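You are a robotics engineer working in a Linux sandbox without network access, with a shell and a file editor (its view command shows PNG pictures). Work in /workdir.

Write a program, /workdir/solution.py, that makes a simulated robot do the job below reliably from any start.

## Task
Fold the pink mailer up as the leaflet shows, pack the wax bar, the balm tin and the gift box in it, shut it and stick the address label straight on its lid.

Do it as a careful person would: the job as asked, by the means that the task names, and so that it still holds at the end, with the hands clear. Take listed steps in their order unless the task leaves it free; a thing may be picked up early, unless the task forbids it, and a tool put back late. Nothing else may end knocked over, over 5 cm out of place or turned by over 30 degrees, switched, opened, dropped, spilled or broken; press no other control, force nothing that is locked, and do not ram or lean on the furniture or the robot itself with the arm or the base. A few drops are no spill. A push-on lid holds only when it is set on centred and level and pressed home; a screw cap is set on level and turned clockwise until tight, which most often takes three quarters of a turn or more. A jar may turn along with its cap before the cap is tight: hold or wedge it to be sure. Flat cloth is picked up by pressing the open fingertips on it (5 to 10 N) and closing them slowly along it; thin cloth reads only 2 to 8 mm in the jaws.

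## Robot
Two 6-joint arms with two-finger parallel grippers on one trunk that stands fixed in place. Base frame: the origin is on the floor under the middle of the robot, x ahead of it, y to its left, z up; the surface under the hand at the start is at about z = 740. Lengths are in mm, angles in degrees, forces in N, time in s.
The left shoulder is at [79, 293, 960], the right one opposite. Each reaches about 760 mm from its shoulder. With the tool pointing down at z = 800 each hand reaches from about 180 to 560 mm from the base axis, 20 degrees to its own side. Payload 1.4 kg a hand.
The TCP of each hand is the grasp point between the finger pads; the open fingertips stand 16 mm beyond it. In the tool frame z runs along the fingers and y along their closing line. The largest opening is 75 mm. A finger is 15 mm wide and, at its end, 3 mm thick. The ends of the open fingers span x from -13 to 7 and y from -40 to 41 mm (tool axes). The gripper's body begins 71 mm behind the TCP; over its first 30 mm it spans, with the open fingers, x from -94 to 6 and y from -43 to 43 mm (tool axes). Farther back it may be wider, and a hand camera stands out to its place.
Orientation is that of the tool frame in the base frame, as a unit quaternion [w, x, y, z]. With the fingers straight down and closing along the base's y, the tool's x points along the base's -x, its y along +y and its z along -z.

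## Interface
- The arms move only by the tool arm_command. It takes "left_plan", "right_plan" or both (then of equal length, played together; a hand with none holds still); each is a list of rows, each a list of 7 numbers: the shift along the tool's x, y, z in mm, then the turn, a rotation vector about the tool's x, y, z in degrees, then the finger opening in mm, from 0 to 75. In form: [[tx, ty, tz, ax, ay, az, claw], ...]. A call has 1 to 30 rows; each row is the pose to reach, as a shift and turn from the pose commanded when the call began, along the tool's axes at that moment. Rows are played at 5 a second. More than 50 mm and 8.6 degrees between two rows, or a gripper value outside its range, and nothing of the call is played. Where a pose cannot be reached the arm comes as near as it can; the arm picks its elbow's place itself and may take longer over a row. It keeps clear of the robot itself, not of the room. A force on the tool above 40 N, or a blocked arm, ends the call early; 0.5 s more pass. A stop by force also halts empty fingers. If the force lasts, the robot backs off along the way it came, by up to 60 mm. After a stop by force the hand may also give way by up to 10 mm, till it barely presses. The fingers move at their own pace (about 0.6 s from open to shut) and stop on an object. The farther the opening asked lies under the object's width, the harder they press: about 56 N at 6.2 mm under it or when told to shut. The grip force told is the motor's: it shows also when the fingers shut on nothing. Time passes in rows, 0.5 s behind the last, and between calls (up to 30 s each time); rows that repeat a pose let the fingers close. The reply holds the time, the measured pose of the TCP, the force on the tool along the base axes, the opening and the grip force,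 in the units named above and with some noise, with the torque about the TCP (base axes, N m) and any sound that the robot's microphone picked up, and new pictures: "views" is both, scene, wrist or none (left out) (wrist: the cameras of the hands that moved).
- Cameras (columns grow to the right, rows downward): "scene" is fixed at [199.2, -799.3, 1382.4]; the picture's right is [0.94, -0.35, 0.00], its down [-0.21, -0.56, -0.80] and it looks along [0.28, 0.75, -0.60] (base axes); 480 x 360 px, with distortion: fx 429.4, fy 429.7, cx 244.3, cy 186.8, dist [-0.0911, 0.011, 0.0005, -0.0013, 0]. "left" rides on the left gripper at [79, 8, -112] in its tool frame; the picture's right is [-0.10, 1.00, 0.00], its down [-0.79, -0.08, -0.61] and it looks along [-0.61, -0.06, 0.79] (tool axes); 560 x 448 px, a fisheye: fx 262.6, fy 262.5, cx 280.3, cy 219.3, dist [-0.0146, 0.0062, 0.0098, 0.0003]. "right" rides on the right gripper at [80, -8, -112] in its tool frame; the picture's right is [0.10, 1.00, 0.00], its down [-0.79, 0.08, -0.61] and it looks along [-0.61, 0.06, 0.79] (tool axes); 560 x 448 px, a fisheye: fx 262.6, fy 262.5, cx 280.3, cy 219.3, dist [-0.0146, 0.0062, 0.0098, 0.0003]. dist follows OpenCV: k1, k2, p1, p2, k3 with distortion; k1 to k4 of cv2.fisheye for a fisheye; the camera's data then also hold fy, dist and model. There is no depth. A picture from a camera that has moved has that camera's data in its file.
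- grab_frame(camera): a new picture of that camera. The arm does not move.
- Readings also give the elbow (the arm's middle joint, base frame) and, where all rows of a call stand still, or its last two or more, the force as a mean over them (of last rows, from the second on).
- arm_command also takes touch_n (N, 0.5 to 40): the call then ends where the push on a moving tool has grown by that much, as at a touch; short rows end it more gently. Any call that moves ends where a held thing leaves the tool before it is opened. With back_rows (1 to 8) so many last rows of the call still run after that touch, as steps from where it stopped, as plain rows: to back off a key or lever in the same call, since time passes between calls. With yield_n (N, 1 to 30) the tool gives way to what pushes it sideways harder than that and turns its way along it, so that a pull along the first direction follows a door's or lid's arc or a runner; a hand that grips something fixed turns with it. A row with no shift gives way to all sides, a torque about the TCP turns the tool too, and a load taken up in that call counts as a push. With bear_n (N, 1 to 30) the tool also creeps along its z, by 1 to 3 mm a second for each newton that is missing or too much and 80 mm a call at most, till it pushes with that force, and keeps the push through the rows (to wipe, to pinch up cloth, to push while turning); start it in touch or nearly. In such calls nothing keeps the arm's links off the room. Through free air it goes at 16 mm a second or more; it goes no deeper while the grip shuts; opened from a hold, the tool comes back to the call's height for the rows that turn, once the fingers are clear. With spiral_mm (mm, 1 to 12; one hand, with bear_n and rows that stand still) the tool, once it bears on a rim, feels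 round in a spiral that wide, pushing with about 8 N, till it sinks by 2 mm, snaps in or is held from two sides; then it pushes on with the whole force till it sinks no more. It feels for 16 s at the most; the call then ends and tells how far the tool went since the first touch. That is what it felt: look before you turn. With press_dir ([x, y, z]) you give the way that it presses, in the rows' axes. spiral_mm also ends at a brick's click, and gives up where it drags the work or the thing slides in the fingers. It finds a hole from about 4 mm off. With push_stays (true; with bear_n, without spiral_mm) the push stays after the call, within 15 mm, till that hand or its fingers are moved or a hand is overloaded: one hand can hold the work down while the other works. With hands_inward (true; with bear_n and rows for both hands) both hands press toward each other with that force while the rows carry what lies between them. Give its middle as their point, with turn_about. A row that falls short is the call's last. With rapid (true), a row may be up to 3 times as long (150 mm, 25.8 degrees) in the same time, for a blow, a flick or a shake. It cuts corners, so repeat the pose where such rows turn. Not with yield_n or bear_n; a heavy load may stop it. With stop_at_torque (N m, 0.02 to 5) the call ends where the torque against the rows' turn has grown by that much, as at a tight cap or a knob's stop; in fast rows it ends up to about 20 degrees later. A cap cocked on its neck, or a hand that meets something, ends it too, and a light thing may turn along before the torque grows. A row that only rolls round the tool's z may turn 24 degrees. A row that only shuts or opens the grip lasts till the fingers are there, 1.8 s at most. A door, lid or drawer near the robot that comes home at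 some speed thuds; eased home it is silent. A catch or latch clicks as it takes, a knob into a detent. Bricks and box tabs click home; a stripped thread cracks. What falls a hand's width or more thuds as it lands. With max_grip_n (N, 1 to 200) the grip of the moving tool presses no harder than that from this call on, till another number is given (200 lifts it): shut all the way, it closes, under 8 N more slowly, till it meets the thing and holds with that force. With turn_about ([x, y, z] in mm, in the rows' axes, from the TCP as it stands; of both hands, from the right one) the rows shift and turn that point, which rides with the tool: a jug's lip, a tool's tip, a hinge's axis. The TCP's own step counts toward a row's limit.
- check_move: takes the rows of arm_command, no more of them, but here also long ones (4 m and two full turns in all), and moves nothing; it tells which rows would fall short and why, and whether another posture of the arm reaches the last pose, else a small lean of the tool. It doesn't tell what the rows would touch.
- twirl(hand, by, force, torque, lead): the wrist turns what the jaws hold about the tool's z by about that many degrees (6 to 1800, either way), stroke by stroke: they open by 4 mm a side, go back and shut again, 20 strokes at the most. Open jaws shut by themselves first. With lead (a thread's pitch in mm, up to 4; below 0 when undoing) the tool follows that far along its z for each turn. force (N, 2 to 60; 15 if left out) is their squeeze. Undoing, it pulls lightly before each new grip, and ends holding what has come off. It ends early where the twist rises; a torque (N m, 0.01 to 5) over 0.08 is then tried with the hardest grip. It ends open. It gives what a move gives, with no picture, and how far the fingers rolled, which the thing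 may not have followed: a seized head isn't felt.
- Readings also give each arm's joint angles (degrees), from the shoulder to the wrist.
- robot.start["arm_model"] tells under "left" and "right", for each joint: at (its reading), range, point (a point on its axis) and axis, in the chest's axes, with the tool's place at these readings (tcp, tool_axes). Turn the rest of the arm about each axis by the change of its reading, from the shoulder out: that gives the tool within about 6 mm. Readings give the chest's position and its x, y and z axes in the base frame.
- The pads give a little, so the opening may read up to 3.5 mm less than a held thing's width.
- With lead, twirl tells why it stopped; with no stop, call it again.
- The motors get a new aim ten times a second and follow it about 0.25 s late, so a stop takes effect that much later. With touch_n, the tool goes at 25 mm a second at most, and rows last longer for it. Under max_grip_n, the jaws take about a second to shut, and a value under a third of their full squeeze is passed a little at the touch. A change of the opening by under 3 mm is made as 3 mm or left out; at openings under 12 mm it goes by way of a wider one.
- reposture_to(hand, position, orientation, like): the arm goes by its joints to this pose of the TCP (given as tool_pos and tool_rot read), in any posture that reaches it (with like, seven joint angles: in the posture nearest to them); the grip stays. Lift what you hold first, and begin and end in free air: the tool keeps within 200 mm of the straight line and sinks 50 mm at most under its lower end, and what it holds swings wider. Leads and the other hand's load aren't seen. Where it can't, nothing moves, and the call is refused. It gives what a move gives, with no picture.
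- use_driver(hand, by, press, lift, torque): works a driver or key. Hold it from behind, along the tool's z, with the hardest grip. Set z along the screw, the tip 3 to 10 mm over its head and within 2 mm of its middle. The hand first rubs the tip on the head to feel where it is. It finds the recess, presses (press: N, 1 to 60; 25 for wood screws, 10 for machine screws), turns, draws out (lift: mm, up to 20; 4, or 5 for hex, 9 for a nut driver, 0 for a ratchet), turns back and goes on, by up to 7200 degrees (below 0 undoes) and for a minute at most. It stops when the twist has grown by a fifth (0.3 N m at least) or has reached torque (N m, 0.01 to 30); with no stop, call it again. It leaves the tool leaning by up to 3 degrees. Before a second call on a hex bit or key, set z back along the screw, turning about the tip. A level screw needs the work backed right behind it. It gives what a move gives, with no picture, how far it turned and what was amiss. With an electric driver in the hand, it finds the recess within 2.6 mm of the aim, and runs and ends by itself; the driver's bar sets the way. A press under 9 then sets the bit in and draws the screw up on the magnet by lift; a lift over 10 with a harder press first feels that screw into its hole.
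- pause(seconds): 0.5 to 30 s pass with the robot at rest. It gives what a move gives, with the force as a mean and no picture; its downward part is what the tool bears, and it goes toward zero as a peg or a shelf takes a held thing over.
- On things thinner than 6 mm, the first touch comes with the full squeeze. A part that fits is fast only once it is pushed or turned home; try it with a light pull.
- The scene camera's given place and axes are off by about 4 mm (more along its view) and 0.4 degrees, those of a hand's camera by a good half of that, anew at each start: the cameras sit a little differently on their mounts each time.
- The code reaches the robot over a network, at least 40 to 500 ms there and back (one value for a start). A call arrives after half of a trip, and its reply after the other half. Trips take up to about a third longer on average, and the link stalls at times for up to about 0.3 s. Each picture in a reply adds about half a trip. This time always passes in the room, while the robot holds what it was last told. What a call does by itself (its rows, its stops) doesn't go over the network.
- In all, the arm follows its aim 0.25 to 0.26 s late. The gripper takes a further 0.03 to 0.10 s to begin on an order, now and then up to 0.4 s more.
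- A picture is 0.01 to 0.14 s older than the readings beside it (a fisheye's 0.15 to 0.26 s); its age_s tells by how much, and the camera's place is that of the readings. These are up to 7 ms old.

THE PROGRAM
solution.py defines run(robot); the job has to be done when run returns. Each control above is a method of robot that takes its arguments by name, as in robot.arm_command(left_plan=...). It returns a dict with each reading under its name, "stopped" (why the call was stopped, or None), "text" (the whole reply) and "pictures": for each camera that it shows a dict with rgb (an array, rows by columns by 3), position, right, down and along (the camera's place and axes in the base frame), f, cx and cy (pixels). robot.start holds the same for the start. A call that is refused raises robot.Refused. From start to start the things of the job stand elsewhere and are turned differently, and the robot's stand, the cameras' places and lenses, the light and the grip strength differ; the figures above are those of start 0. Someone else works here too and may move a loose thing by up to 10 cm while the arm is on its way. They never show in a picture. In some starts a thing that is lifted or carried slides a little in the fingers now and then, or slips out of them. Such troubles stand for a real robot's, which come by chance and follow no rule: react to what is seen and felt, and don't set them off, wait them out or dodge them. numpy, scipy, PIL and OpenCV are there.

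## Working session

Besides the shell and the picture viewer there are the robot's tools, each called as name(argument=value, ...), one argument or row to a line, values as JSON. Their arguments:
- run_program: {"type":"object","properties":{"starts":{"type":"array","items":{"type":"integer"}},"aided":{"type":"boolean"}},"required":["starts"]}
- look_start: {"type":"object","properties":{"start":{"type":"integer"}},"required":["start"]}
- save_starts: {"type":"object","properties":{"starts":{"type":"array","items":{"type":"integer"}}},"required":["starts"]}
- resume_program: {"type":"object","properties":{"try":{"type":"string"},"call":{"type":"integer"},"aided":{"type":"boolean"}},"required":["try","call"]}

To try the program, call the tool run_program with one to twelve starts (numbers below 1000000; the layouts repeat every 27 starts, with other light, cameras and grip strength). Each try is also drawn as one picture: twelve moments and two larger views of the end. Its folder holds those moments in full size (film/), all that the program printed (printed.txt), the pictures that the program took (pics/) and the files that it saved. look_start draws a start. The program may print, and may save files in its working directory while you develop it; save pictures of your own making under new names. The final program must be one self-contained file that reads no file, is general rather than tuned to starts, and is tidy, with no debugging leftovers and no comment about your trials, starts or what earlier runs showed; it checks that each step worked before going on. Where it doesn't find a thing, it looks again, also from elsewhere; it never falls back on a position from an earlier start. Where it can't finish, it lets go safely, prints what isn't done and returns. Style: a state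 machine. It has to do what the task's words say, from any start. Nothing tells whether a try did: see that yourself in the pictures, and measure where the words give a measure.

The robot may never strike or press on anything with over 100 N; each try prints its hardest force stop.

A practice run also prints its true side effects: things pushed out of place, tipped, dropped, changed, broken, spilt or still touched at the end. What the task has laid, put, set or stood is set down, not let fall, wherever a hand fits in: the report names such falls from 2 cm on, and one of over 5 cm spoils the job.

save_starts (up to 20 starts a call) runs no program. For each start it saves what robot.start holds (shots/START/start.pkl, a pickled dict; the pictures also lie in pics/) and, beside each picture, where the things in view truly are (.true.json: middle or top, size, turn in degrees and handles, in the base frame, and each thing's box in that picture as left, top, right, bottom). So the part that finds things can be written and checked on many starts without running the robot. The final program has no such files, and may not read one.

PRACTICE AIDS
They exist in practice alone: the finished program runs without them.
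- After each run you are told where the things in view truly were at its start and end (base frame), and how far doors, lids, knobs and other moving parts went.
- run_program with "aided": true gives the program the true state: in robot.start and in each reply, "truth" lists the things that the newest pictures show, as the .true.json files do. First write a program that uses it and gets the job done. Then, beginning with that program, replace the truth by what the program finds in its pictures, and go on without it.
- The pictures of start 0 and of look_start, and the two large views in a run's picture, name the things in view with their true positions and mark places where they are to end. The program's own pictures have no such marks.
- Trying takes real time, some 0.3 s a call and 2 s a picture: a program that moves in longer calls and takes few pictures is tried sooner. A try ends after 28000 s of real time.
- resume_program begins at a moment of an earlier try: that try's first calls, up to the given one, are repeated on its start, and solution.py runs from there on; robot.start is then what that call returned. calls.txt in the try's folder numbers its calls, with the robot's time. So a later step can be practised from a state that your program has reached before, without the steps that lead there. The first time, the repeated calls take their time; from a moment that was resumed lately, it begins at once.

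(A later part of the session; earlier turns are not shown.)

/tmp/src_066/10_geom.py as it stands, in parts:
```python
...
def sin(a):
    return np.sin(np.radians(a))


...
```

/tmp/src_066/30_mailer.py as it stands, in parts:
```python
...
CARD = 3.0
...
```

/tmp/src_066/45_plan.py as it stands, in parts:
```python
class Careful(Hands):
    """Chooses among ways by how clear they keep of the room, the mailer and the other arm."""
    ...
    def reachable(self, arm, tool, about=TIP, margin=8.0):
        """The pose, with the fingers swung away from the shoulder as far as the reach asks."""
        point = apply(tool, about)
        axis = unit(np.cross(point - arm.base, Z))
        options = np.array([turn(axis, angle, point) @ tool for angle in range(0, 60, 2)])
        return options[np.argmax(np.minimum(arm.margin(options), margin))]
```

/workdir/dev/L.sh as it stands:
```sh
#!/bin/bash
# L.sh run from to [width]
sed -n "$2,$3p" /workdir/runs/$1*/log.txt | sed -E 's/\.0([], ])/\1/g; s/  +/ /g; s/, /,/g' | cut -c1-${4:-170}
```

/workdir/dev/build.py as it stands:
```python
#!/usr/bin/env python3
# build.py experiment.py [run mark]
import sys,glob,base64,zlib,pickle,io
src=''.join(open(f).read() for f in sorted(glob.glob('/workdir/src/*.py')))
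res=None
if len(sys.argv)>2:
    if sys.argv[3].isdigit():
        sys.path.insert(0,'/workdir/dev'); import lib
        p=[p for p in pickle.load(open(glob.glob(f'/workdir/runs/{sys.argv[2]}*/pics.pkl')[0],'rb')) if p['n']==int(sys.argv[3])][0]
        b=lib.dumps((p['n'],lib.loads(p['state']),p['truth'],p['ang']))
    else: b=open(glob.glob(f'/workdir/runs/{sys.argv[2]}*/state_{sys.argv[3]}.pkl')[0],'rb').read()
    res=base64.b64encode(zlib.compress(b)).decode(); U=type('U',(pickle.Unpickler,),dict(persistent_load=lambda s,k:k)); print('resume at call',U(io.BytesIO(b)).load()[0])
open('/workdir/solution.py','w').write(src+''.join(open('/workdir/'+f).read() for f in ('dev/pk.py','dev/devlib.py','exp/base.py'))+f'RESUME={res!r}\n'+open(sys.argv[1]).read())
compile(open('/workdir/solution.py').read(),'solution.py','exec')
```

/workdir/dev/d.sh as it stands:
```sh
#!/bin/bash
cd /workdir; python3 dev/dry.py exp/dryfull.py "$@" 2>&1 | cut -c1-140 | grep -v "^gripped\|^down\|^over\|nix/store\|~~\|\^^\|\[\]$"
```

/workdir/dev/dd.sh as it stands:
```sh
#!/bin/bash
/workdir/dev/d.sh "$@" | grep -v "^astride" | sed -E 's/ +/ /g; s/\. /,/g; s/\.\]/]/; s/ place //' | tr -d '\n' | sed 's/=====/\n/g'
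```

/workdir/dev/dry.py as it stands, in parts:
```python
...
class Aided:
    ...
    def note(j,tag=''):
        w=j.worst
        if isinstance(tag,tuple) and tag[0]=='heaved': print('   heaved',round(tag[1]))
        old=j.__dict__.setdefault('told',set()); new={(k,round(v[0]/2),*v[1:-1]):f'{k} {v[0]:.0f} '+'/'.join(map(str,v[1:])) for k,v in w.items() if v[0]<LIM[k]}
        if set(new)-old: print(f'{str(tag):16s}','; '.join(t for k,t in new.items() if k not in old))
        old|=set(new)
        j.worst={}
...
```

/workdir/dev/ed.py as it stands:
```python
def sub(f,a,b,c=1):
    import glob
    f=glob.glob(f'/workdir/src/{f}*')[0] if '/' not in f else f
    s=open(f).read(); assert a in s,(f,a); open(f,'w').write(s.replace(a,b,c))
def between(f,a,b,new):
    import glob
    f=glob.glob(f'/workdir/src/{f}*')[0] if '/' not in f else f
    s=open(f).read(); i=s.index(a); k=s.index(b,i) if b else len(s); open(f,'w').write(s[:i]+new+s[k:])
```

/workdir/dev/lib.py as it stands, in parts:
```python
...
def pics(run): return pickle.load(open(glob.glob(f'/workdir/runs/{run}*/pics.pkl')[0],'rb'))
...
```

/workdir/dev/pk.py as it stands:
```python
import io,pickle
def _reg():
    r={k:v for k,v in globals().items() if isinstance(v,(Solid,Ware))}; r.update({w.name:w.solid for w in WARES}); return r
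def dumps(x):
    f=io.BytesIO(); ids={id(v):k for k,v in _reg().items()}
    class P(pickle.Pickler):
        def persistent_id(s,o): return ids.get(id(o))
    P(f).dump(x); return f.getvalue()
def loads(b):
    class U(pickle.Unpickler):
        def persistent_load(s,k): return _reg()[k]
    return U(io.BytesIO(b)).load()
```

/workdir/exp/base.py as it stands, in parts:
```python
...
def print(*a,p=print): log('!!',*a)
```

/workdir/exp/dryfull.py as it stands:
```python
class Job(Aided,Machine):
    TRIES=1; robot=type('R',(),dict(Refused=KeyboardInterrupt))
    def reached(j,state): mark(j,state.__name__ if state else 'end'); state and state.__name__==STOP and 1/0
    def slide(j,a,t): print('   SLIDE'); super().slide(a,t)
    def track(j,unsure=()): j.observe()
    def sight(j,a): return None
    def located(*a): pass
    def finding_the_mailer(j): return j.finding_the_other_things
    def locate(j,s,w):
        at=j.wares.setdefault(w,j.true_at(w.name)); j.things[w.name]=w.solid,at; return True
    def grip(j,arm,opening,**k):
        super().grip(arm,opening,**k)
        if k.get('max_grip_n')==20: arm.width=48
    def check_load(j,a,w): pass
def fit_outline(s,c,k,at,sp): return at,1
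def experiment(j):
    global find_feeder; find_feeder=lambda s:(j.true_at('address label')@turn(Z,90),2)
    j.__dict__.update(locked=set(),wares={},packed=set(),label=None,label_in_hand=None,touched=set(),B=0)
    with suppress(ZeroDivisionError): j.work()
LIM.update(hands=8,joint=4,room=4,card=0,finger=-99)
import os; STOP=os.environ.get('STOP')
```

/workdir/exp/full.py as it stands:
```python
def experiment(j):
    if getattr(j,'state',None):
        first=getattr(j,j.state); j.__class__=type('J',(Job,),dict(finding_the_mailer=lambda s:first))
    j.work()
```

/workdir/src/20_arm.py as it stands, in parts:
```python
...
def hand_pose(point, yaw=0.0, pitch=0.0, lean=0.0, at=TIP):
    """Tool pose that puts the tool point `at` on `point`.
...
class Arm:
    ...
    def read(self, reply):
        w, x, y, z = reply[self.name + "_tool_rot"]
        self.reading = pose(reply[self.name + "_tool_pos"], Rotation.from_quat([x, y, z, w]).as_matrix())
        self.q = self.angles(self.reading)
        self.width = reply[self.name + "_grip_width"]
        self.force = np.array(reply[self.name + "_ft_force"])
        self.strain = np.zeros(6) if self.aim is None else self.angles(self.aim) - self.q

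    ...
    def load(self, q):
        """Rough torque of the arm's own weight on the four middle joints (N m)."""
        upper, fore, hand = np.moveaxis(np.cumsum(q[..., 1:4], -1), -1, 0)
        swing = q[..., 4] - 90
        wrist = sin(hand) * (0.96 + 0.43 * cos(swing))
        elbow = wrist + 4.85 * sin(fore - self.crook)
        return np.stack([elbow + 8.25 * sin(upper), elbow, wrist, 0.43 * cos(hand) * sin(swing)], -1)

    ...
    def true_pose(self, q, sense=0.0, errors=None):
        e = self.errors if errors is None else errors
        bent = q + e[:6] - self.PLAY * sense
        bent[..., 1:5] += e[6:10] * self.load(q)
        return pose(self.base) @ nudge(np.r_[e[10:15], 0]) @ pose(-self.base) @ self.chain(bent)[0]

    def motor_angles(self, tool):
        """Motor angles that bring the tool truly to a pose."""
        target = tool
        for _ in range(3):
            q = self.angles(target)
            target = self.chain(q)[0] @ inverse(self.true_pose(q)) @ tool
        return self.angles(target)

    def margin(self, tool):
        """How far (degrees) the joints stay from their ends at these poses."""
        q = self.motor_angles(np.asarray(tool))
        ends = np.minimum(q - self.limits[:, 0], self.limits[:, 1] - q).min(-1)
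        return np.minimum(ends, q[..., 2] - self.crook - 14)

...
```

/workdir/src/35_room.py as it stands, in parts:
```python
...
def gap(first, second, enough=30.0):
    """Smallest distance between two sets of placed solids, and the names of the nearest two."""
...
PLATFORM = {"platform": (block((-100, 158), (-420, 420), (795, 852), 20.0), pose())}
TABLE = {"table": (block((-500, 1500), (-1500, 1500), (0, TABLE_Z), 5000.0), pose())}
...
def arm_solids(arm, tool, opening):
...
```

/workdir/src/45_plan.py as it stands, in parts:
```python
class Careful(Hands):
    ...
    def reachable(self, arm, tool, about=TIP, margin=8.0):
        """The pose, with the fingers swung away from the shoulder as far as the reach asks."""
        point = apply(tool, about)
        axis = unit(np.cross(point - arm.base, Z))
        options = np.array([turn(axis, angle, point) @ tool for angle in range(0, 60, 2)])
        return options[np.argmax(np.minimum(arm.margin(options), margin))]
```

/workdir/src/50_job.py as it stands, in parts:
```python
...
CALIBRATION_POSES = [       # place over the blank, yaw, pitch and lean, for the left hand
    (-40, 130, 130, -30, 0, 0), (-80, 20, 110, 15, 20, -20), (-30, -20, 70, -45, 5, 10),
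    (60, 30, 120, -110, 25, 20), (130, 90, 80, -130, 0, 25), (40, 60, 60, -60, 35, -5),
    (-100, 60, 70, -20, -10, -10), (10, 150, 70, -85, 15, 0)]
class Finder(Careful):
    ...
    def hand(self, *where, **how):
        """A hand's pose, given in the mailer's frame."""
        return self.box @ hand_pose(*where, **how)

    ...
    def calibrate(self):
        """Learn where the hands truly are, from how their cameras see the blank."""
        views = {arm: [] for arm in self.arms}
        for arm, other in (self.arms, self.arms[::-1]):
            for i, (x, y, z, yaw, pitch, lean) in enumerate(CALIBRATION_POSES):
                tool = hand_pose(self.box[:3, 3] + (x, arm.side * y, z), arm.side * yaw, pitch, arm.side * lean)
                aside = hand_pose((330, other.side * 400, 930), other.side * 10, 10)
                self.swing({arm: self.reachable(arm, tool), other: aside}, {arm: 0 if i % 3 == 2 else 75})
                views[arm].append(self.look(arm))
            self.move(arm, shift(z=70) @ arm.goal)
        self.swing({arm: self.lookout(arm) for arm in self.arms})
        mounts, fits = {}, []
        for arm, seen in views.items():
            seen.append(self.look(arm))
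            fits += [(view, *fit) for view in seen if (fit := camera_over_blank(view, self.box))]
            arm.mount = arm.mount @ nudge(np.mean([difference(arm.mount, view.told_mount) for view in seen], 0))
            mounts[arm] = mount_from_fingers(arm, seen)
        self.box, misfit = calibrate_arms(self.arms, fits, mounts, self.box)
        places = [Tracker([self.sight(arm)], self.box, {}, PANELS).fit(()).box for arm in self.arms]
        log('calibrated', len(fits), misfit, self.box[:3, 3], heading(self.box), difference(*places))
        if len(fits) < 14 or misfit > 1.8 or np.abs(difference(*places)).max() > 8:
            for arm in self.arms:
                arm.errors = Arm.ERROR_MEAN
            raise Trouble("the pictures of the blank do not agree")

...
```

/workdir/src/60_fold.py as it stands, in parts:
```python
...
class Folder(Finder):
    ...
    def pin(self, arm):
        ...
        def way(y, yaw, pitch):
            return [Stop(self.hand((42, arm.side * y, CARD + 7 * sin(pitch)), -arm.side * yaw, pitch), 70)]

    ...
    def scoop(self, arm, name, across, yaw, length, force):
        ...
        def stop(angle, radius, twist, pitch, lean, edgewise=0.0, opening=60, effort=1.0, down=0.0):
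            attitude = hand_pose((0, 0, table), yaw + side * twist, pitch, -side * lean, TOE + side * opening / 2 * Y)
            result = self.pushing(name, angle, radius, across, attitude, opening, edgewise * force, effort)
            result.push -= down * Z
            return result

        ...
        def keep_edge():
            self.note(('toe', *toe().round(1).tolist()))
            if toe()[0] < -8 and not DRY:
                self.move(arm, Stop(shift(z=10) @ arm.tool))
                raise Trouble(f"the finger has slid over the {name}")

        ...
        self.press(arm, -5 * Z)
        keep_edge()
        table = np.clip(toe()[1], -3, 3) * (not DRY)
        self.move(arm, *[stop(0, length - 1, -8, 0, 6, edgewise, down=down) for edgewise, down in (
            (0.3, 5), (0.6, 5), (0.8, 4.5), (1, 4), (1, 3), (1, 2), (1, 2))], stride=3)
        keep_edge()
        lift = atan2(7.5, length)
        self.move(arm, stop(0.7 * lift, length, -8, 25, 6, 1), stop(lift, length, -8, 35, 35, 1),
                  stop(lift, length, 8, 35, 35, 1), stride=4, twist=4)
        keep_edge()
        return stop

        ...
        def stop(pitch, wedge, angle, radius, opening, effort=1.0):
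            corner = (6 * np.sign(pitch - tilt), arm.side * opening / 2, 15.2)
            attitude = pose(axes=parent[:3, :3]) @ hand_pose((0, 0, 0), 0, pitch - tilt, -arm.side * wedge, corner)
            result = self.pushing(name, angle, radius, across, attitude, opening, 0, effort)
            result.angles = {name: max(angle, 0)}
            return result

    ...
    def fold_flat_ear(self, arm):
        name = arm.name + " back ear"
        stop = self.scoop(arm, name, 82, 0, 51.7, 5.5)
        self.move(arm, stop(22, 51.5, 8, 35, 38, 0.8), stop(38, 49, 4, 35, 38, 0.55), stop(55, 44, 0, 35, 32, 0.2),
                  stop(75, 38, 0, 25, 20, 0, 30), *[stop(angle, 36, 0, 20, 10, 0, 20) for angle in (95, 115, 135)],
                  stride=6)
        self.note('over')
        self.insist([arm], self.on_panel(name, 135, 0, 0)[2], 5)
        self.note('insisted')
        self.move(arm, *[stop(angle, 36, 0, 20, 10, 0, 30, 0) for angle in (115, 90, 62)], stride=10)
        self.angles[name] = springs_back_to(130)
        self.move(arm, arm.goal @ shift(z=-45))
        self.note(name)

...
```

```bash
cd /workdir && dev/L.sh 068_start4 1 30 140; dev/L.sh 068_start0 8 70 140;  dev/L.sh 068_start17 8 70 140 | grep -A40 "right front ear"
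```

```text
blank [ 458. -152. 740.] 0 0.63
calibrated 18 2.84 [ 447. -157.3 740. ] 3.36 [-1.2 10.7 0. 0. 0. -0.3]
!! Trouble while finding the mailer: the pictures of the blank do not agree.
== mark finding_the_mailer 44 t 76.5
blank [ 462. -160. 740.] 0 0.56
calibrated 18 2.94 [ 452.7 -163.4 740. ] 3.82 [-2.4 4.8 0. 0. 0. -0.5]
!! Trouble while finding the mailer: the pictures of the blank do not agree.
== mark finding_the_mailer+ 88 t 156.9
blank [ 474. -164. 740.] 0 0.54
calibrated 18 2.85 [ 460.4 -167. 740. ] 3.66 [-3.5 -0.7 0. 0. 0. 0.4]
!! Trouble while finding the mailer: the pictures of the blank do not agree.
!! Not done: finding the mailer,and the steps after it.
== mark None 132 t 238.9
== mark end 132 t 238.9
real 286.91 cpu 14.98 pics 69
== mark placing_the_blank 48 t 82.0
[52] seen (354,-96,17) [0.3 1. 0.2] sh0.99 
 place [410. -74. 0. 3. 9.]
[55] dragged [402,-79,742] 5 0 | l (0,140,3) (-7,3,-2) F(-6,0,7) w0 r (0,-135,4) (10,8,-1) F(-2,-2,5) w0
[61] seen (395,-79,4) [-0.5 0.6 -0. ] sh0.99 
[64] dragged [416,-75,741] 2 0 | l (0,140,3) (-4,3,-2) F(-5,0,8) w0 r (0,-137,4) (6,6,-1) F(-2,-3,6) w0
[70] seen (408,-75,2) [-0.7 0.6 -0.1] sh0.99 
== mark raising_the_front_wall 70 t 142.2
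[75] seen (408,-74,2) [-0.6 1.6 -0.4] sh0.99 
[78] ('toe',8.9,0.1) | l (36,32,3) (-5,-2,-5) F(3,-1,25) w70 r (-102,-55,3) (-1,0,0) F(2,0,8) w61
[79] ('toe',-1.1,1.5) | r (-92,-60,5) (0,-5,1) F(-7,0,-1) w62
[80] ('toe',-2,6.5) [418,-75,741] 3 0 front=8 | r (-93,-53,21) (2,-7,-1) F(-7,0,-4) w62
[81] over front=121 | l (38,33,3) (-4,-1,-5) F(2,-2,24) w70 r (-29,-45,37) (-20,4,5) F(-8,-1,11) w19
[84] insisted [419,-75,741] 3 0 | r (-30,-45,37) (-21,4,5) F(-9,-1,15) w19
[86] front up front=71 | r (-63,-51,90) (0,-1,-1) F(1,0,-1) w19
[89] seen (411,-75,3) [0.4 1.2 0.2] sh0.99 front=70/71
== mark folding_the_right_ears 89 t 188.0
 place [410. -74. 0. 10. 10.]
[91] swept [418,-75,741] 3 0 front=60 RFE=138 | r (-39,-51,39) (-5,3,-1) F(1,0,1) w24
[92] insisted |
[94] right front ear RFE=80 | r (-45,-93,89) (1,0,0) F(0,0,-1) w40
[97] seen (411,-74,3) [ 0.2 1.5 -0.1] sh0.99 front=60/60 RFE=82/80
[100] ('toe',7.6,-0.4) | r (69,-121,2) (-3,0,-1) F(0,1,9) w61
[101] ('toe',-1.3,1.7) | r (71,-112,5) (-1,0,2) F(0,-5,0) w62
[102] ('toe',-17.5,9.6) RBE=27 | r (73,-98,25) (-8,16,4) F(0,-3,-1) w61
!! Trouble while folding the right ears: the finger has slid over the right back ear.
[110] seen (411,-74,3) [-0. 1.6 -0. ] sh0.99 RBE=11
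== mark folding_the_right_ears+ 110 t 247.2
 place [410. -74. 0. 11. 10.]
[113] ('toe',8.7,-0.2) RBE=11 | r (69,-122,3) (-3,-1,0) F(-1,0,7) w61
[114] ('toe',-2,1.7) | r (70,-111,5) (-2,1,2) F(1,-6,-1) w62
[115] ('toe',-27.9,13.8) RBE=38 | r (73,-88,30) (-8,26,8) F(1,-2,-2) w61
!! Trouble while folding the right ears: the finger has slid over the right back ear.
[123] seen (411,-75,3) [ 0. 0.8 -0.1] sh0.99 RBE=16
== mark folding_the_right_ears++ 123 t 279.4
 place [410. -74. 0. 10. 10.]
[126] ('toe',7.8,-0.1) RBE=17 | r (68,-121,3) (-4,0,0) F(1,1,6) w61
[127] ('toe',-4.4,2.6) RBE=18 | r (70,-108,6) (-2,4,3) F(0,-6,1) w62
[128] ('toe',-34.7,11.6) RBE=40 | r (67,-82,28) (-14,33,7) F(2,-2,-1) w61
!! Trouble while folding the right ears: the finger has slid over the right back ear.
!! Not done: folding the right ears,and the steps after it.
== mark None 137 t 312.9
== mark end 137 t 312.9
real 503.1 cpu 36.42 pics 41
[103] right front ear front=64 RFE=82 | r (-46,-93,88) (0,-1,0) F(1,0,-2) w40
[106] seen (394,62,0) [ 0. -0.1 -0.2] sh1.00 front=64/64 RFE=85/82
[109] ('toe',9.6,1.4) | r (68,-122,4) (-4,-1,1) F(1,2,12) w60
[110] ('toe',-0.5,1.0) | r (70,-112,4) (-2,0,-1) F(1,-6,-1) w61
[111] ('toe',-20.7,16.7) RBE=37 | r (76,-95,33) (-4,20,9) F(0,-2,-3) w60
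!! Trouble while folding the right ears: the finger has slid over the right back ear.
[119] seen (395,62,0) [ 0.9 -0.2 -0.1] sh1.00 RBE=16
== mark folding_the_right_ears+ 119 t 277.1
 place [395. 62. 0. 18. 18.]
[122] ('toe',8.9,1.2) RBE=16 | r (68,-122,4) (-4,-1,1) F(0,0,9) w60
[123] ('toe',-2.2,1.5) | r (69,-111,5) (-3,1,0) F(1,-5,1) w60
[124] ('toe',-30.3,23.5) RBE=48 | r (76,-86,40) (-5,29,17) F(2,-1,-1) w60
!! Trouble while folding the right ears: the finger has slid over the right back ear.
[132] seen (395,61,0) [ 1.3 -0.9 -0.2] sh1.00 RBE=22
== mark folding_the_right_ears++ 132 t 311.0
 place [395. 62. 0. 18. 18.]
[135] ('toe',10.6,1.5) RBE=20 | r (68,-124,4) (-4,-3,1) F(-1,0,7) w60
[136] ('toe',-4.9,3.6) RBE=22 | r (69,-108,7) (-3,4,2) F(-1,-6,1) w60
[137] ('toe',-34.8,21.6) RBE=51 | r (72,-82,38) (-9,33,15) F(1,-1,-2) w60
!! Trouble while folding the right ears: the finger has slid over the right back ear.
!! Not done: folding the right ears,and the steps after it.
== mark None 146 t 347.2
== mark end 146 t 347.2
real 534.48 cpu 38.8 pics 43
```

```bash
cd /workdir && grep -h -A2 "over front" runs/054_start*/log.txt | sed -E 's/\[[0-9., -]+\] [-0-9.]+ [0-9.]+//' | cut -c1-130; cat > /tmp/t.py <<'EOF'
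exec(open('/workdir/dev/lib.py').read())
P=pics('068_start4')
S=pickle.load(open('/workdir/shots/5/start.pkl','rb'))
j=Careful(type('R',(),dict(start=S)))
for c in ((458,-152),(410,-60),(312,46),(462,46),(312,-150)):
  for arm in j.arms:
    out=[];q0=None
    for (x,y,z,yaw,pitch,lean) in CALIBRATION_POSES:
        t=j.reachable(arm,hand_pose(np.r_[c,740]+(x,arm.side*y,z),arm.side*yaw,pitch,arm.side*lean)); q=arm.motor_angles(t)
        g=min(gap(arm_solids(arm,arm.true_pose(q+(q0-q)*p if q0 is not None else q),75),{**TABLE,**PLATFORM},200)[0] for p in (0,.25,.5,.75)); q0=q
        out.append((round(g),round(arm.margin(t))))
    print(c,arm.name,out)
EOF
python3 /tmp/t.py
```

```text
(458, -152) left [(128, 11), (74, 48), (62, 16), (70, 12), (62, 9), (48, 33), (44, 13), (58, 29)]
(458, -152) right [(130, 27), (74, 44), (62, 45), (72, 16), (4, -3), (-21, 57), (41, 30), (57, 32)]
(410, -60) left [(130, 23), (54, 50), (62, 11), (74, 45), (63, 22), (49, 69), (40, 27), (58, 46)]
(410, -60) right [(130, 30), (55, 43), (62, 39), (73, 31), (63, 9), (49, 62), (40, 34), (58, 47)]
(312, 46) left [(67, 34), (29, 31), (48, 44), (61, 41), (63, 16), (49, 40), (30, 44), (41, 45)]
(312, 46) right [(66, 32), (29, 38), (46, 30), (63, 52), (63, 28), (49, 51), (31, 41), (39, 55)]
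(462, 46) left [(130, 23), (78, 54), (62, 31), (73, 30), (63, 9), (49, 61), (40, 26), (57, 40)]
(462, 46) right [(130, 16), (78, 57), (61, 9), (73, 40), (63, 18), (49, 56), (40, 19), (58, 39)]
(312, -150) left [(68, 23), (29, 32), (43, 13), (60, 59), (63, 37), (48, 71), (30, 31), (41, 53)]
(312, -150) right [(67, 35), (29, 18), (46, 51), (64, 21), (23, -1), (-3, 37), (31, 40), (39, 32)]
```

```bash
cd /workdir && ls runs/054_start0 | head -30 | tr '\n' ' '; grep -h "front up\|] over " runs/054_start*/printed.txt | head -12| cut -c1-160
```

```text
calls.txt film film.png log.txt pics pics.pkl printed.txt solution.py state_None.pkl state_end.pkl state_finding_the_other_things.pkl state_folding_the_right_ears.pkl state_placing_the_blank.pkl state_raising_the_front_wall.pkl 
```

```bash
cd /workdir && grep -h "front=" runs/054_start*/log.txt | grep -v RFE | head -8| cut -c1-160; grep -h "over\|insisted" runs/0[2-3]*/log.txt | grep front | tail -4 | cut -c1-170
```

```text
[96] under [449.0, -85.0, 742.0] 5.0 0 front=9 | r (-94,-51,22) (1,-5,0) F(-7,-1,-2) w61
[105] seen (445,-85,6) [1.  2.1 0.2] sh0.99 front=83/83
[79] under [410.0, 46.0, 741.0] 2.0 0 front=1 | r (-56,-40,56) (39,6,34) F(0,1,-1) w60
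[92] under [412.0, 45.0, 742.0] 4.0 0 front=10 | r (-91,-52,22) (3,-5,0) F(-6,-1,-2) w61
[79] under [427.0, -107.0, 742.0] 1.0 0 front=6 | r (-95,-52,22) (0,-5,0) F(-7,-1,-1) w60
[119] swept [423.0, -109.0, 741.0] 3.0 0 front=67 LFE=140 | l (-36,43,42) (-2,-11,2) F(0,2,1) w24
[122] left front ear front=69 LFE=82 | l (-46,92,88) (0,-1,0) F(0,-1,-1) w40
[161] half up [398.0, -48.0, 758.0] -8.0 10 front=67 LBE=103 RBE=73 RO=20 RT=5 RI=4 | r (-7,-133,99) (-2,1,0) F(0,-3,-1) w49
[59] over [400.0, -33.0, 741.0] -3.0 0 front=139 LFE=-7 RFE=-7 | l (45,58,7) (0,-2,-1) F(0,-2,23) w56 r (-6,-49,39) (3,1,6) F(-5,-2,9) w19
[61] insisted front=141 LFE=-13 RFE=-13 | r (-5,-49,37) (4,1,5) F(-6,-2,8) w19
```

```bash
cd /workdir && cat > /tmp/e.py <<'EOF'
exec(open('/workdir/dev/ed.py').read())
sub('60','self.hand((42, arm.side * y, CARD + 7 * sin(pitch)), -arm.side * yaw, pitch), 70)','self.hand((51, arm.side * y, CARD + 7 * sin(pitch)), -arm.side * yaw, pitch), 60)')
sub('60','''                  stop(lift, length, 8, 35, 35, 1), stride=4, twist=4)
        keep_edge()''','''                  stop(lift, length, 8, 35, 35, 0.9), stride=4, twist=4)
        self.note('under')''')
sub('60','stop(22, 51.5, 8, 35, 38, 0.8), stop(38, 49, 4, 35, 38, 0.55), stop(55, 44, 0, 35, 32, 0.2)','stop(22, 51.5, 8, 35, 38, 0.65), stop(38, 49, 4, 35, 38, 0.45), stop(55, 44, 0, 35, 32, 0.15)')
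sub('45','np.argmax(np.minimum(arm.margin(options), margin))','np.argmax(np.minimum(arm.margin(options), margin) - 0.3 * np.arange(len(options)))')
sub('50','''            for i, (x, y, z, yaw, pitch, lean) in enumerate(CALIBRATION_POSES):
                tool = hand_pose(self.box[:3, 3] + (x, arm.side * y, z),''','''            inward = max(arm.side * self.box[1, 3] - 50, 0)
            for i, (x, y, z, yaw, pitch, lean) in enumerate(CALIBRATION_POSES):
                tool = hand_pose(self.box[:3, 3] + (x, arm.side * (y - inward), z),''')
EOF
python3 /tmp/e.py; python3 dev/build.py exp/full.py;  sed -i 's/finger=-99/finger=float(os.environ.get("FING",-99))/; 1i import os' exp/dryfull.py; FING=-2 STOP=raising_the_back_wall dev/dd.sh 0
```

```text
 0[410,-74,0,4,9][410,-74,0,11,11][395,-90,0,14,18][425,-98,0,-9,5] SLIDEcarried finger -3 tip 1/front/r/1half up finger -2 tip 1/left inner/l/1[410,-10,0,-35,18] SLIDEhalf up finger -2 tip -1/right inner/r/1
```

run_program(
  starts=[0,4,17],
  aided=true,
)

```text
start 0: the program ran to its end; ended at 594 s after 236 calls; force stops 0; side effects: order box front is still touched; picture: runs/069_start0/film.png
truly, at the start (base frame, mm): pink mailer middle [362.0, -96.0, 741.0], turned -73.0 degrees; wax bar middle [435.0, 245.0, 753.0], turned -79.0 degrees; pink mailer inside top [366.0, -95.0, 743.0], turned -73.0 degrees; balm tin middle [350.0, 224.0, 753.0], turned -68.0 degrees; gift box middle [521.0, 266.0, 753.0], turned -72.0 degrees; address label middle [431.0, -420.0, 815.0], turned -54.0 degrees; pink mailer left inner wall middle [303.0, 92.0, 741.0], turned to 0.0 degrees (shut 90.0, open 0.0); order tray middle [435.0, 245.0, 744.0], turned -76.0 degrees; pink mailer left wall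 top middle [313.0, 58.0, 741.0], turned to 0.0 degrees (shut 90.0, open 0.0); pink mailer front wall middle [277.0, -123.0, 741.0], turned to 0.0 degrees (shut 90.0, open 0.0); pink mailer left back ear middle [411.0, 40.0, 741.0], turned to 0.0 degrees (shut 90.0, open 0.0); pink mailer left outer wall middle [324.0, 24.0, 741.0], turned to -0.0 degrees (shut 90.0, open 0.0); pink mailer right front ear middle [313.0, -232.0, 741.0], turned to -0.0 degrees (shut 90.0, open 0.0); pink mailer right outer wall middle [400.0, -216.0, 741.0], turned to -0.0 degrees (shut 90.0, open 0.0); pink mailer left lid wing middle [499.0, 58.0, 741.0], turned to 0.0 degrees (shut 90.0, open 0.0); pink mailer right wall top middle [410.0, -251.0, 741.0], turned to 0.0 degrees (shut 90.0, open 0.0)
truly, at the end (base frame, mm): pink mailer middle [409.0, -1.0, 770.0], turned -87.0 degrees; wax bar middle [435.0, 245.0, 753.0], turned -79.0 degrees; balm tin middle [350.0, 224.0, 753.0], turned -68.0 degrees; gift box middle [521.0, 266.0, 753.0], turned -72.0 degrees; address label middle [431.0, -420.0, 815.0], turned -54.0 degrees; pink mailer left front ear middle [387.0, 87.0, 825.0], turned to 92.6 degrees (shut 90.0, open 0.0); pink mailer left outer wall middle [412.0, 121.0, 784.0], turned to 30.3 degrees (shut 90.0, open 0.0); pink mailer left wall top middle [420.0, 152.0, 800.0], turned to -1.1 degrees (shut 90.0, open 0.0); pink mailer front wall middle [367.0, -3.0, 831.0], turned to 70.4 degrees (shut 90.0, open 0.0); pink mailer left inner wall middle [427.0, 184.0, 814.0], turned to -0.8 degrees (shut 90.0, open 0.0); pink mailer right inner wall middle [450.0, -175.0, 825.0], turned to 1.2 degrees (shut 90.0, open 0.0); pink mailer left back ear middle [481.0, 100.0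, 769.0], turned to 71.9 degrees (shut 90.0, open 0.0); pink mailer right front ear middle [396.0, -95.0, 825.0], turned to 81.6 degrees (shut 90.0, open 0.0); pink mailer right wall top middle [438.0, -148.0, 806.0], turned to 1.1 degrees (shut 90.0, open 0.0); pink mailer right outer wall middle [425.0, -120.0, 787.0], turned to 37.1 degrees (shut 90.0, open 0.0); pink mailer back wall middle [490.0, 3.0, 746.0], turned to 38.9 degrees (shut 90.0, open 0.0)
truly, parts that move: pink mailer left inner wall turns from 90 (shut) to 0 (open) degrees: 0 at the start, -0.8 to 4.8 on the way, -0.8 at the end; pink mailer left wall top turns from 90 (shut) to 0 (open) degrees: 0 at the start, -1.2 to 5.7 on the way, -1.1 at the end; pink mailer front wall turns from 90 (shut) to 0 (open) degrees: 0 at the start, 0 to 143.7 on the way, 70.4 at the end; pink mailer left back ear turns from 90 (shut) to 0 (open) degrees: 0 at the start, 0 to 142 on the way, 71.9 at the end; pink mailer left outer wall turns from 90 (shut) to 0 (open) degrees: -0 at the start, -0 to 95.4 on the way, 30.3 at the end; pink mailer right front ear turns from 90 (shut) to 0 (open) degrees: -0 at the start, -19.7 to 140.9 on the way, 81.6 at the end; pink mailer right outer wall turns from 90 (shut) to 0 (open) degrees: -0 at the start, -0 to 95.5 on the way, 37.1 at the end; pink mailer left lid wing turns from 90 (shut) to 0 (open) degrees: 0 at the start, 0 to 0.3 on the way, 0.3 at the end

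start 4: the program ran to its end; ended at 645 s after 262 calls; force stops 0; side effects: none; picture: runs/069_start4/film.png
truly, at the start (base frame, mm): pink mailer middle [452.0, -150.0, 741.0], turned -86.0 degrees; wax bar middle [523.0, 169.0, 753.0], turned -98.0 degrees; pink mailer inside top [456.0, -150.0, 743.0], turned -86.0 degrees; balm tin middle [436.0, 177.0, 753.0], turned -87.0 degrees; gift box middle [611.0, 162.0, 753.0], turned -91.0 degrees; address label middle [502.0, -453.0, 815.0], turned -115.0 degrees; pink mailer front wall middle [364.0, -156.0, 741.0], turned to 0.0 degrees (shut 90.0, open 0.0); pink mailer right front ear middle [372.0, -271.0, 741.0], turned to -0.0 degrees (shut 90.0, open 0.0); pink mailer right outer wall middle [460.0, -276.0, 741.0], turned to -0.0 degrees (shut 90.0, open 0.0); pink mailer left front ear middle [358.0, -41.0, 741.0], turned to -0.0 degrees (shut 90.0, open 0.0); pink mailer right wall top middle [462.0, -312.0, 741.0], turned to 0.0 degrees (shut 90.0, open 0.0); pink mailer left outer wall middle [444.0, -25.0, 741.0], turned to -0.0 degrees (shut 90.0, open 0.0); pink mailer right inner wall middle [464.0, -347.0, 741.0], turned to 0.0 degrees (shut 90.0, open 0.0); pink mailer back wall middle [541.0, -145.0, 741.0], turned to -0.0 degrees (shut 90.0, open 0.0); pink mailer right back ear middle [547.0, -260.0, 741.0], turned to 0.0 degrees (shut 90.0, open 0.0); pink mailer left wall top middle [442.0, 11.0, 741.0], turned to 0.0 degrees (shut 90.0, open 0.0)
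truly, at the end (base frame, mm): pink mailer middle [381.0, -10.0, 765.0], turned -93.0 degrees; wax bar middle [523.0, 169.0, 753.0], turned -98.0 degrees; pink mailer inside top [385.0, -10.0, 765.0], turned -93.0 degrees; balm tin middle [436.0, 177.0, 753.0], turned -87.0 degrees; gift box middle [611.0, 162.0, 753.0], turned -91.0 degrees; address label middle [502.0, -453.0, 815.0], turned -115.0 degrees; pink mailer left front ear middle [363.0, 82.0, 816.0], turned to 87.9 degrees (shut 90.0, open 0.0); pink mailer right front ear middle [352.0, -102.0, 817.0], turned to 80.6 degrees (shut 90.0, open 0.0); pink mailer front wall middle [333.0, -7.0, 820.0], turned to 71.9 degrees (shut 90.0, open 0.0); pink mailer left outer wall middle [395.0, 111.0, 780.0], turned to 30.5 degrees (shut 90.0, open 0.0); pink mailer left wall top middle [404.0, 141.0, 796.0], turned to -1.1 degrees (shut 90.0, open 0.0); pink mailer left inner wall middle [413.0, 172.0, 812.0], turned to -0.8 degrees (shut 90.0, open 0.0); pink mailer right outer wall middle [383.0, -128.0, 785.0], turned to 42.3 degrees (shut 90.0, open 0.0); pink mailer left back ear middle [466.0, 83.0, 768.0], turned to 72.4 degrees (shut 90.0, open 0.0); pink mailer right wall top middle [392.0, -155.0, 807.0], turned to 1.0 degrees (shut 90.0, open 0.0); pink mailer right inner wall middle [401.0, -181.0, 829.0], turned to 1.1 degrees (shut 90.0, open 0.0)
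truly, parts that move: pink mailer front wall turns from 90 (shut) to 0 (open) degrees: 0 at the start, 0 to 144.4 on the way, 71.9 at the end; pink mailer right front ear turns from 90 (shut) to 0 (open) degrees: -0 at the start, -21.9 to 142.4 on the way, 80.6 at the end; pink mailer right outer wall turns from 90 (shut) to 0 (open) degrees: -0 at the start, -0 to 95.4 on the way, 42.3 at the end; pink mailer left front ear turns from 90 (shut) to 0 (open) degrees: -0 at the start, -21.9 to 150.9 on the way, 87.9 at the end; pink mailer right wall top turns from 90 (shut) to 0 (open) degrees: 0 at the start, 0 to 6.5 on the way, 1 at the end; pink mailer left outer wall turns from 90 (shut) to 0 (open) degrees: -0 at the start, -0 to 95.5 on the way, 30.5 at the end; pink mailer right inner wall turns from 90 (shut) to 0 (open) degrees: 0 at the start, 0 to 5.4 on the way, 1.1 at the end; pink mailer back wall turns from 90 (shut) to 0 (open) degrees: -0 at the start, -0.1 to 71.8 on the way, 30.4 at the end

start 17: the program ran to its end; ended at 265 s after 111 calls; force stops 0; side effects: none; picture: runs/069_start17/film.png
truly, at the start (base frame, mm): pink mailer middle [418.0, 46.0, 741.0], turned -76.0 degrees; wax bar middle [534.0, 371.0, 753.0], turned -95.0 degrees; pink mailer inside top [421.0, 47.0, 743.0], turned -76.0 degrees; balm tin middle [446.0, 373.0, 753.0], turned -84.0 degrees; gift box middle [622.0, 368.0, 753.0], turned -88.0 degrees; address label middle [515.0, -244.0, 815.0], turned -120.0 degrees; label feeder middle [548.0, -263.0, 777.0], turned -120.0 degrees; pink mailer right inner wall middle [464.0, -146.0, 741.0], turned to 0.0 degrees (shut 90.0, open 0.0); pink mailer right front ear middle [359.0,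 -87.0, 741.0], turned to -0.0 degrees (shut 90.0, open 0.0); pink mailer right wall top middle [456.0, -112.0, 741.0], turned to 0.0 degrees (shut 90.0, open 0.0); orange t-shirt middle [661.0, -469.0, 770.0], its own corners (two of the hem, then the upper outer ends) [[673.0, -501.0, 749.0], [679.0, -475.0, 741.0], [748.0, -411.0, 741.0], [562.0, -496.0, 742.0]], the middle of its top edge [645.0, -426.0, 742.0], 22% lying open; pink mailer right outer wall middle [447.0, -77.0, 741.0], turned to -0.0 degrees (shut 90.0, open 0.0); order tray middle [534.0, 371.0, 744.0], turned -92.0 degrees; pink mailer left inner wall middle [371.0, 237.0, 741.0], turned to 0.0 degrees (shut 90.0, open 0.0)
truly, at the end (base frame, mm): pink mailer middle [394.0, 66.0, 742.0], turned -88.0 degrees; wax bar middle [534.0, 371.0, 753.0], turned -95.0 degrees; pink mailer inside top [398.0, 66.0, 743.0], turned -88.0 degrees; balm tin middle [446.0, 373.0, 753.0], turned -84.0 degrees; gift box middle [622.0, 368.0, 753.0], turned -88.0 degrees; address label middle [515.0, -244.0, 815.0], turned -120.0 degrees; pink mailer left back ear middle [478.0, 183.0, 742.0], turned to 0.0 degrees (shut 90.0, open 0.0); pink mailer left outer wall middle [390.0, 191.0, 742.0], turned to 0.0 degrees (shut 90.0, open 0.0); pink mailer back wall middle [484.0, 68.0, 742.0], turned to -0.0 degrees (shut 90.0, open 0.0); pink mailer left wall top middle [389.0, 227.0, 742.0], turned to 0.2 degrees (shut 90.0, open 0.0); pink mailer left inner wall middle [388.0, 263.0, 742.0], turned to -0.0 degrees (shut 90.0, open 0.0); pink mailer left lid wing middle [567.0, 177.0, 742.0], turned to 0.0 degrees (shut 90.0, open 0.0); pink mailer left front ear middle [303.0, 178.0, 742.0], turned to 0.0 degrees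 (shut 90.0, open 0.0); pink mailer lid middle [571.0, 71.0, 742.0], turned to 0.0 degrees (shut 90.0, open 0.0); pink mailer front wall middle [306.0, 63.0, 742.0], turned to -0.0 degrees (shut 90.0, open 0.0); pink mailer right wall top middle [400.0, -96.0, 742.0], turned to 0.1 degrees (shut 90.0, open 0.0)
truly, parts that move: pink mailer right inner wall turns from 90 (shut) to 0 (open) degrees: 0 at the start, 0 to 0 on the way, -0 at the end; pink mailer right front ear turns from 90 (shut) to 0 (open) degrees: -0 at the start, -0 to -0 on the way, 0 at the end; pink mailer right wall top turns from 90 (shut) to 0 (open) degrees: 0 at the start, 0 to 0.1 on the way, 0.1 at the end; pink mailer right outer wall turns from 90 (shut) to 0 (open) degrees: -0 at the start, -0 to -0 on the way, -0 at the end; pink mailer left inner wall turns from 90 (shut) to 0 (open) degrees: 0 at the start, 0 to 0 on the way, -0 at the end; pink mailer front wall turns from 90 (shut) to 0 (open) degrees: 0 at the start, 0 to 0 on the way, -0 at the end; pink mailer right back ear turns from 90 (shut) to 0 (open) degrees: 0 at the start, 0 to 0 on the way, 0 at the end; pink mailer left front ear turns from 90 (shut) to 0 (open) degrees: -0 at the start, -0 to -0 on the way, 0 at the end
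```

```bash
cd /workdir && dev/L.sh 069_start17 8 70 140; dev/L.sh 069_start0 1 200 150 | sed -n '/mark folding_the_left_ears/,$p' | grep -v "insisted\|== mark"
```

```text
== mark placing_the_blank 48 t 92.1
[52] seen (422,48,14) [-1. 0.1 -0.1] sh1.00 
 place [395. 70. 0. -10. 18.]
[55] dragged [394,66,742] 2 0 | l (0,140,4) (-4,6,-1) F(-1,-3,4) w0 r (0,-144,4) (-6,2,-1) F(4,1,7) w0
[61] seen (399,68,2) [-0.8 -0.2 -0.3] sh0.99 
== mark raising_the_front_wall 61 t 127.5
[67] seen (399,69,2) [-0.3 0.6 -0.3] sh1.00 
[70] ('toe',11,-3.3) [394,66,741] 2 0 | l (48,31,6) (-3,-3,-2) F(2,1,25) w59 r (-104,-55,0) (-3,0,-3) F(0,0,5) w60
[71] ('toe',4.1,-3.9) | r (-97,-56,-1) (-5,-1,-1) F(-9,1,-4) w61
[72] under | r (-103,-51,12) (-9,-4,-7) F(-8,-1,1) w61
[73] over | r (3,-60,23) (12,-10,-6) F(-2,-1,0) w19
[74] insisted |
[76] front up | r (-63,-50,87) (0,-1,-1) F(0,1,-2) w19
[79] seen (400,69,2) [0.8 0.6 0. ] sh1.00 
!! Trouble while raising the front wall: the front stands at -0 degrees.
[81] seen (400,69,2) [1. 0.5 0. ] sh1.00 
== mark raising_the_front_wall+ 81 t 174.2
[84] ('toe',10.6,-3.0) | r (-103,-55,0) (-3,0,-3) F(0,-1,4) w60
[85] ('toe',5.7,-4.0) | r (-98,-56,-1) (-7,-1,-1) F(-10,0,-3) w61
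[86] under | r (-105,-51,11) (-11,-5,-8) F(-10,-2,1) w61
[87] over | r (4,-60,22) (12,-11,-7) F(-2,0,0) w20
[88] insisted |
[90] front up | r (-62,-50,88) (1,-1,0) F(0,1,-2) w20
[93] seen (401,69,2) [1.1 0.3 0. ] sh1.00 
!! Trouble while raising the front wall: the front stands at -0 degrees.
[95] seen (401,69,2) [1.2 0.4 0. ] sh1.00 
== mark raising_the_front_wall++ 95 t 214.2
[98] ('toe',10.4,-3.0) | r (-103,-56,0) (-2,-1,-3) F(0,0,6) w61
[99] ('toe',5.7,-4.1) | r (-98,-56,-2) (-7,-1,-2) F(-9,3,0) w62
[100] under | r (-105,-51,11) (-11,-5,-8) F(-12,-1,1) w62
[101] over | r (3,-60,23) (11,-11,-6) F(0,-1,0) w20
[102] insisted |
[104] front up | r (-62,-50,88) (1,-1,0) F(-1,0,-1) w20
[107] seen (399,69,2) [-0. 0.8 0.1] sh1.00 
!! Trouble while raising the front wall: the front stands at 0 degrees.
!! Not done: raising the front wall,and the steps after it.
== mark None 111 t 265.0
== mark end 111 t 265.0
real 425.76 cpu 29.37 pics 41
[117] seen (418,-70,2) [-1.4 0.9 -0.1] sh0.99 LFE=0/-7
 place [395. -82. 0. 13. 18.]
 pin (35,90,35) []
[122] seen (419,-70,2) [-0.5 0.7 0. ] sh0.99 
 sweep (40,50) []
[126] swept front=71 LFE=134 | l (-33,62,45) (2,8,4) F(0,6,4) w22 r (47,-31,3) (-3,4,-4) F(-1,1,25) w60
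[130] left front ear front=68 LFE=93 | l (-62,91,80) (-1,1,-1) F(1,-1,-2) w40
[133] seen (419,-69,2) [0.1 2. 0. ] sh0.99 front=68/68 LFE=95/93
[136] ('toe',7.5,-0.2) | l (72,120,2) (0,-1,0) F(-1,0,8) w60
[137] ('toe',-2.3,1.5) | l (73,111,4) (1,-1,2) F(3,3,-1) w60
[138] under LBE=39 | l (77,91,35) (-4,-23,13) F(1,1,-1) w60
[139] over LBE=142 | l (79,51,27) (2,-5,0) F(-1,2,2) w20
[141] left back ear LBE=72 | l (61,100,76) (-1,0,2) F(2,-2,0) w30
[144] seen (419,-70,2) [-0.7 1.2 0.1] sh0.99 LBE=71/72
 place [ 425. -106. 0. -9. 6.]
[150] carried [421,-86,746] 3 3 front=69 RO=3 RT=1 | l (-22,151,176) (3,1,1) F(-1,0,0) w75 r (-83,-17,44) (-10,14,2) F(-4,2,7) w3
[156] seen (413,-85,3) [-0.5 1.5 -0.1] sh0.99 
 pin (35,90,35) []
[162] seen (413,-86,3) [-0.8 0.6 -0. ] sh0.99 
[165] ('toe',9.4,-0.3) [421,-86,741] 4 0 RO=0 | l (-11,208,3) (-1,1,0) F(1,0,7) w60 r (48,-33,4) (-3,1,-3) F(2,0,24) w60
[166] ('toe',-0.2,0.3) | l (-11,198,3) (0,1,0) F(0,5,0) w60
[167] under LO=4 LT=3 LI=3 | l (1,198,25) (2,-2,4) F(1,3,-1) w60
[168] half up LO=55 LT=6 LI=5 | l (-2,132,105) (3,-2,6) F(1,2,-2) w50
[169] side up LFE=105 LO=95 | l (-5,62,120) (1,-1,2) F(-1,3,1) w58
[170] left outer LT=1 LI=1 RW=1 | l (-4,207,117) (2,-1,1) F(1,0,-1) w58
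[173] seen (413,-87,4) [ -1.9 -21.4 3.2] sh0.99 LO=134
[178] seen (412,-87,3) [-1.4 -0.2 0.1] sh0.97 LO=135/45
 place [410. 6. 0. -33. 18.]
[182] carried [416,6,742] 0 0 LFE=93 LO=45 | l (-25,151,175) (0,1,0) F(0,0,-1) w75 r (-74,-32,42) (-2,-2,0) F(-1,-1,2) w3
[188] seen (408,6,-1) [-0.6 0.3 -0. ] sh0.98 LO=135/45
 pin (35,90,45) [(1,'finger -1','left top',0),(7,'plate','left back ear',0)]
[193] seen (409,5,-1) [-0.7 0.3 -0.2] sh0.95 LO=125/16
[196] ('toe',10.3,-0.3) [416,6,741] 0 0 LO=16 LT=-1 | l (47,32,4) (-3,-3,-4) F(3,-2,24) w60 r (-11,-209,3) (-1,-2,0) F(0,1,8) w60
[197] ('toe',-0.4,1.1) | r (-11,-198,4) (-1,-1,1) F(0,-4,0) w60
[198] under RO=3 RT=2 RI=2 | r (-2,-198,23) (-1,2,1) F(1,-4,-1) w60
[199] half up RO=53 RT=6 RI=5 | r (-4,-134,103) (2,0,5) F(0,-2,-1) w49
[200] side up RFE=106 RO=96 | r (-6,-64,119) (0,0,0) F(-1,-2,1) w58
[201] right outer RT=1 RI=1 | r (-7,-208,116) (-1,0,-1) F(-1,2,-1) w58
[204] seen (406,6,-1) [-2.8 1.2 0.1] sh0.98 LFE=99/93 LO=125/16 RO=46
[209] seen (406,6,-1) [-2.2 0.6 -0.1] sh0.97 LFE=99/93 LO=128/27
 take_ear (-5,) []
[212] gripped [416,3,741] 0 0 LI=-1 RFE=82 RBE=91 RO=44 | l (-25,150,175) (0,0,0) F(2,0,1) w75 r (86,-91,25) (-2,-1,-5) F(-1,0,2) w2
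[213] ('heaved',np.float64(40.95366104080326)) [398,-2,741] 0 0 back=37 | r (47,-97,36) (-15,-7,-8) F(0,0,7) w2
[215] seen (389,-2,0) [ -4.4 -12.1 1.3] sh0.98 back=36/37 LO=139 RBE=90/91
[218] gripped [398,-2,741] 1 0 LBE=90 LO=30 | l (64,90,38) (-1,0,-5) F(0,1,1) w2
 place [410. -10. 0. 18. 18.]
[219] carried [415,-5,741] 1 0 RO=43 | l (60,94,38) (-3,3,0) F(0,0,2) w2 r (61,-82,36) (-3,5,0) F(1,0,9) w2
[225] seen (407,-5,1) [-1.6 1.3 -0.4] sh0.99 LFE=84/93 LBE=87/91 LO=127/30 RBE=73
[226] ('heaved',np.float64(88.0)) [402,-1,741] 2 0 back=87 LBE=88 | l (21,92,30) (-8,2,-4) F(1,1,4) w2 r (-24,-155,175) (0,0,0) F(1,-1,0) w75
[228] seen (393,34,-6) [-0.9 34.3 -7.8] sh0.69 back=86/87 LFE=72/93 LBE=102/88 LO=117/30 RBE=61 RO=33
!! Trouble while raising the back wall: the mailer does not look as it should.
[230] seen (386,28,-3) [-8.2 28.8 -4.6] sh0.70 front=74/70 LFE=70/93 LBE=100/88 LO=128/30 RBE=75
!! Trouble while raising the back wall: the mailer does not look as it should.
[232] seen (387,22,-1) [-7.7 23.4 -3.4] sh0.66 LFE=70/93 LBE=100/88 LO=126/30 RBE=62
!! Trouble while raising the back wall: the mailer does not look as it should.
!! Not done: raising the back wall,and the steps after it.
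real 1057.85 cpu 112.63 pics 73
```

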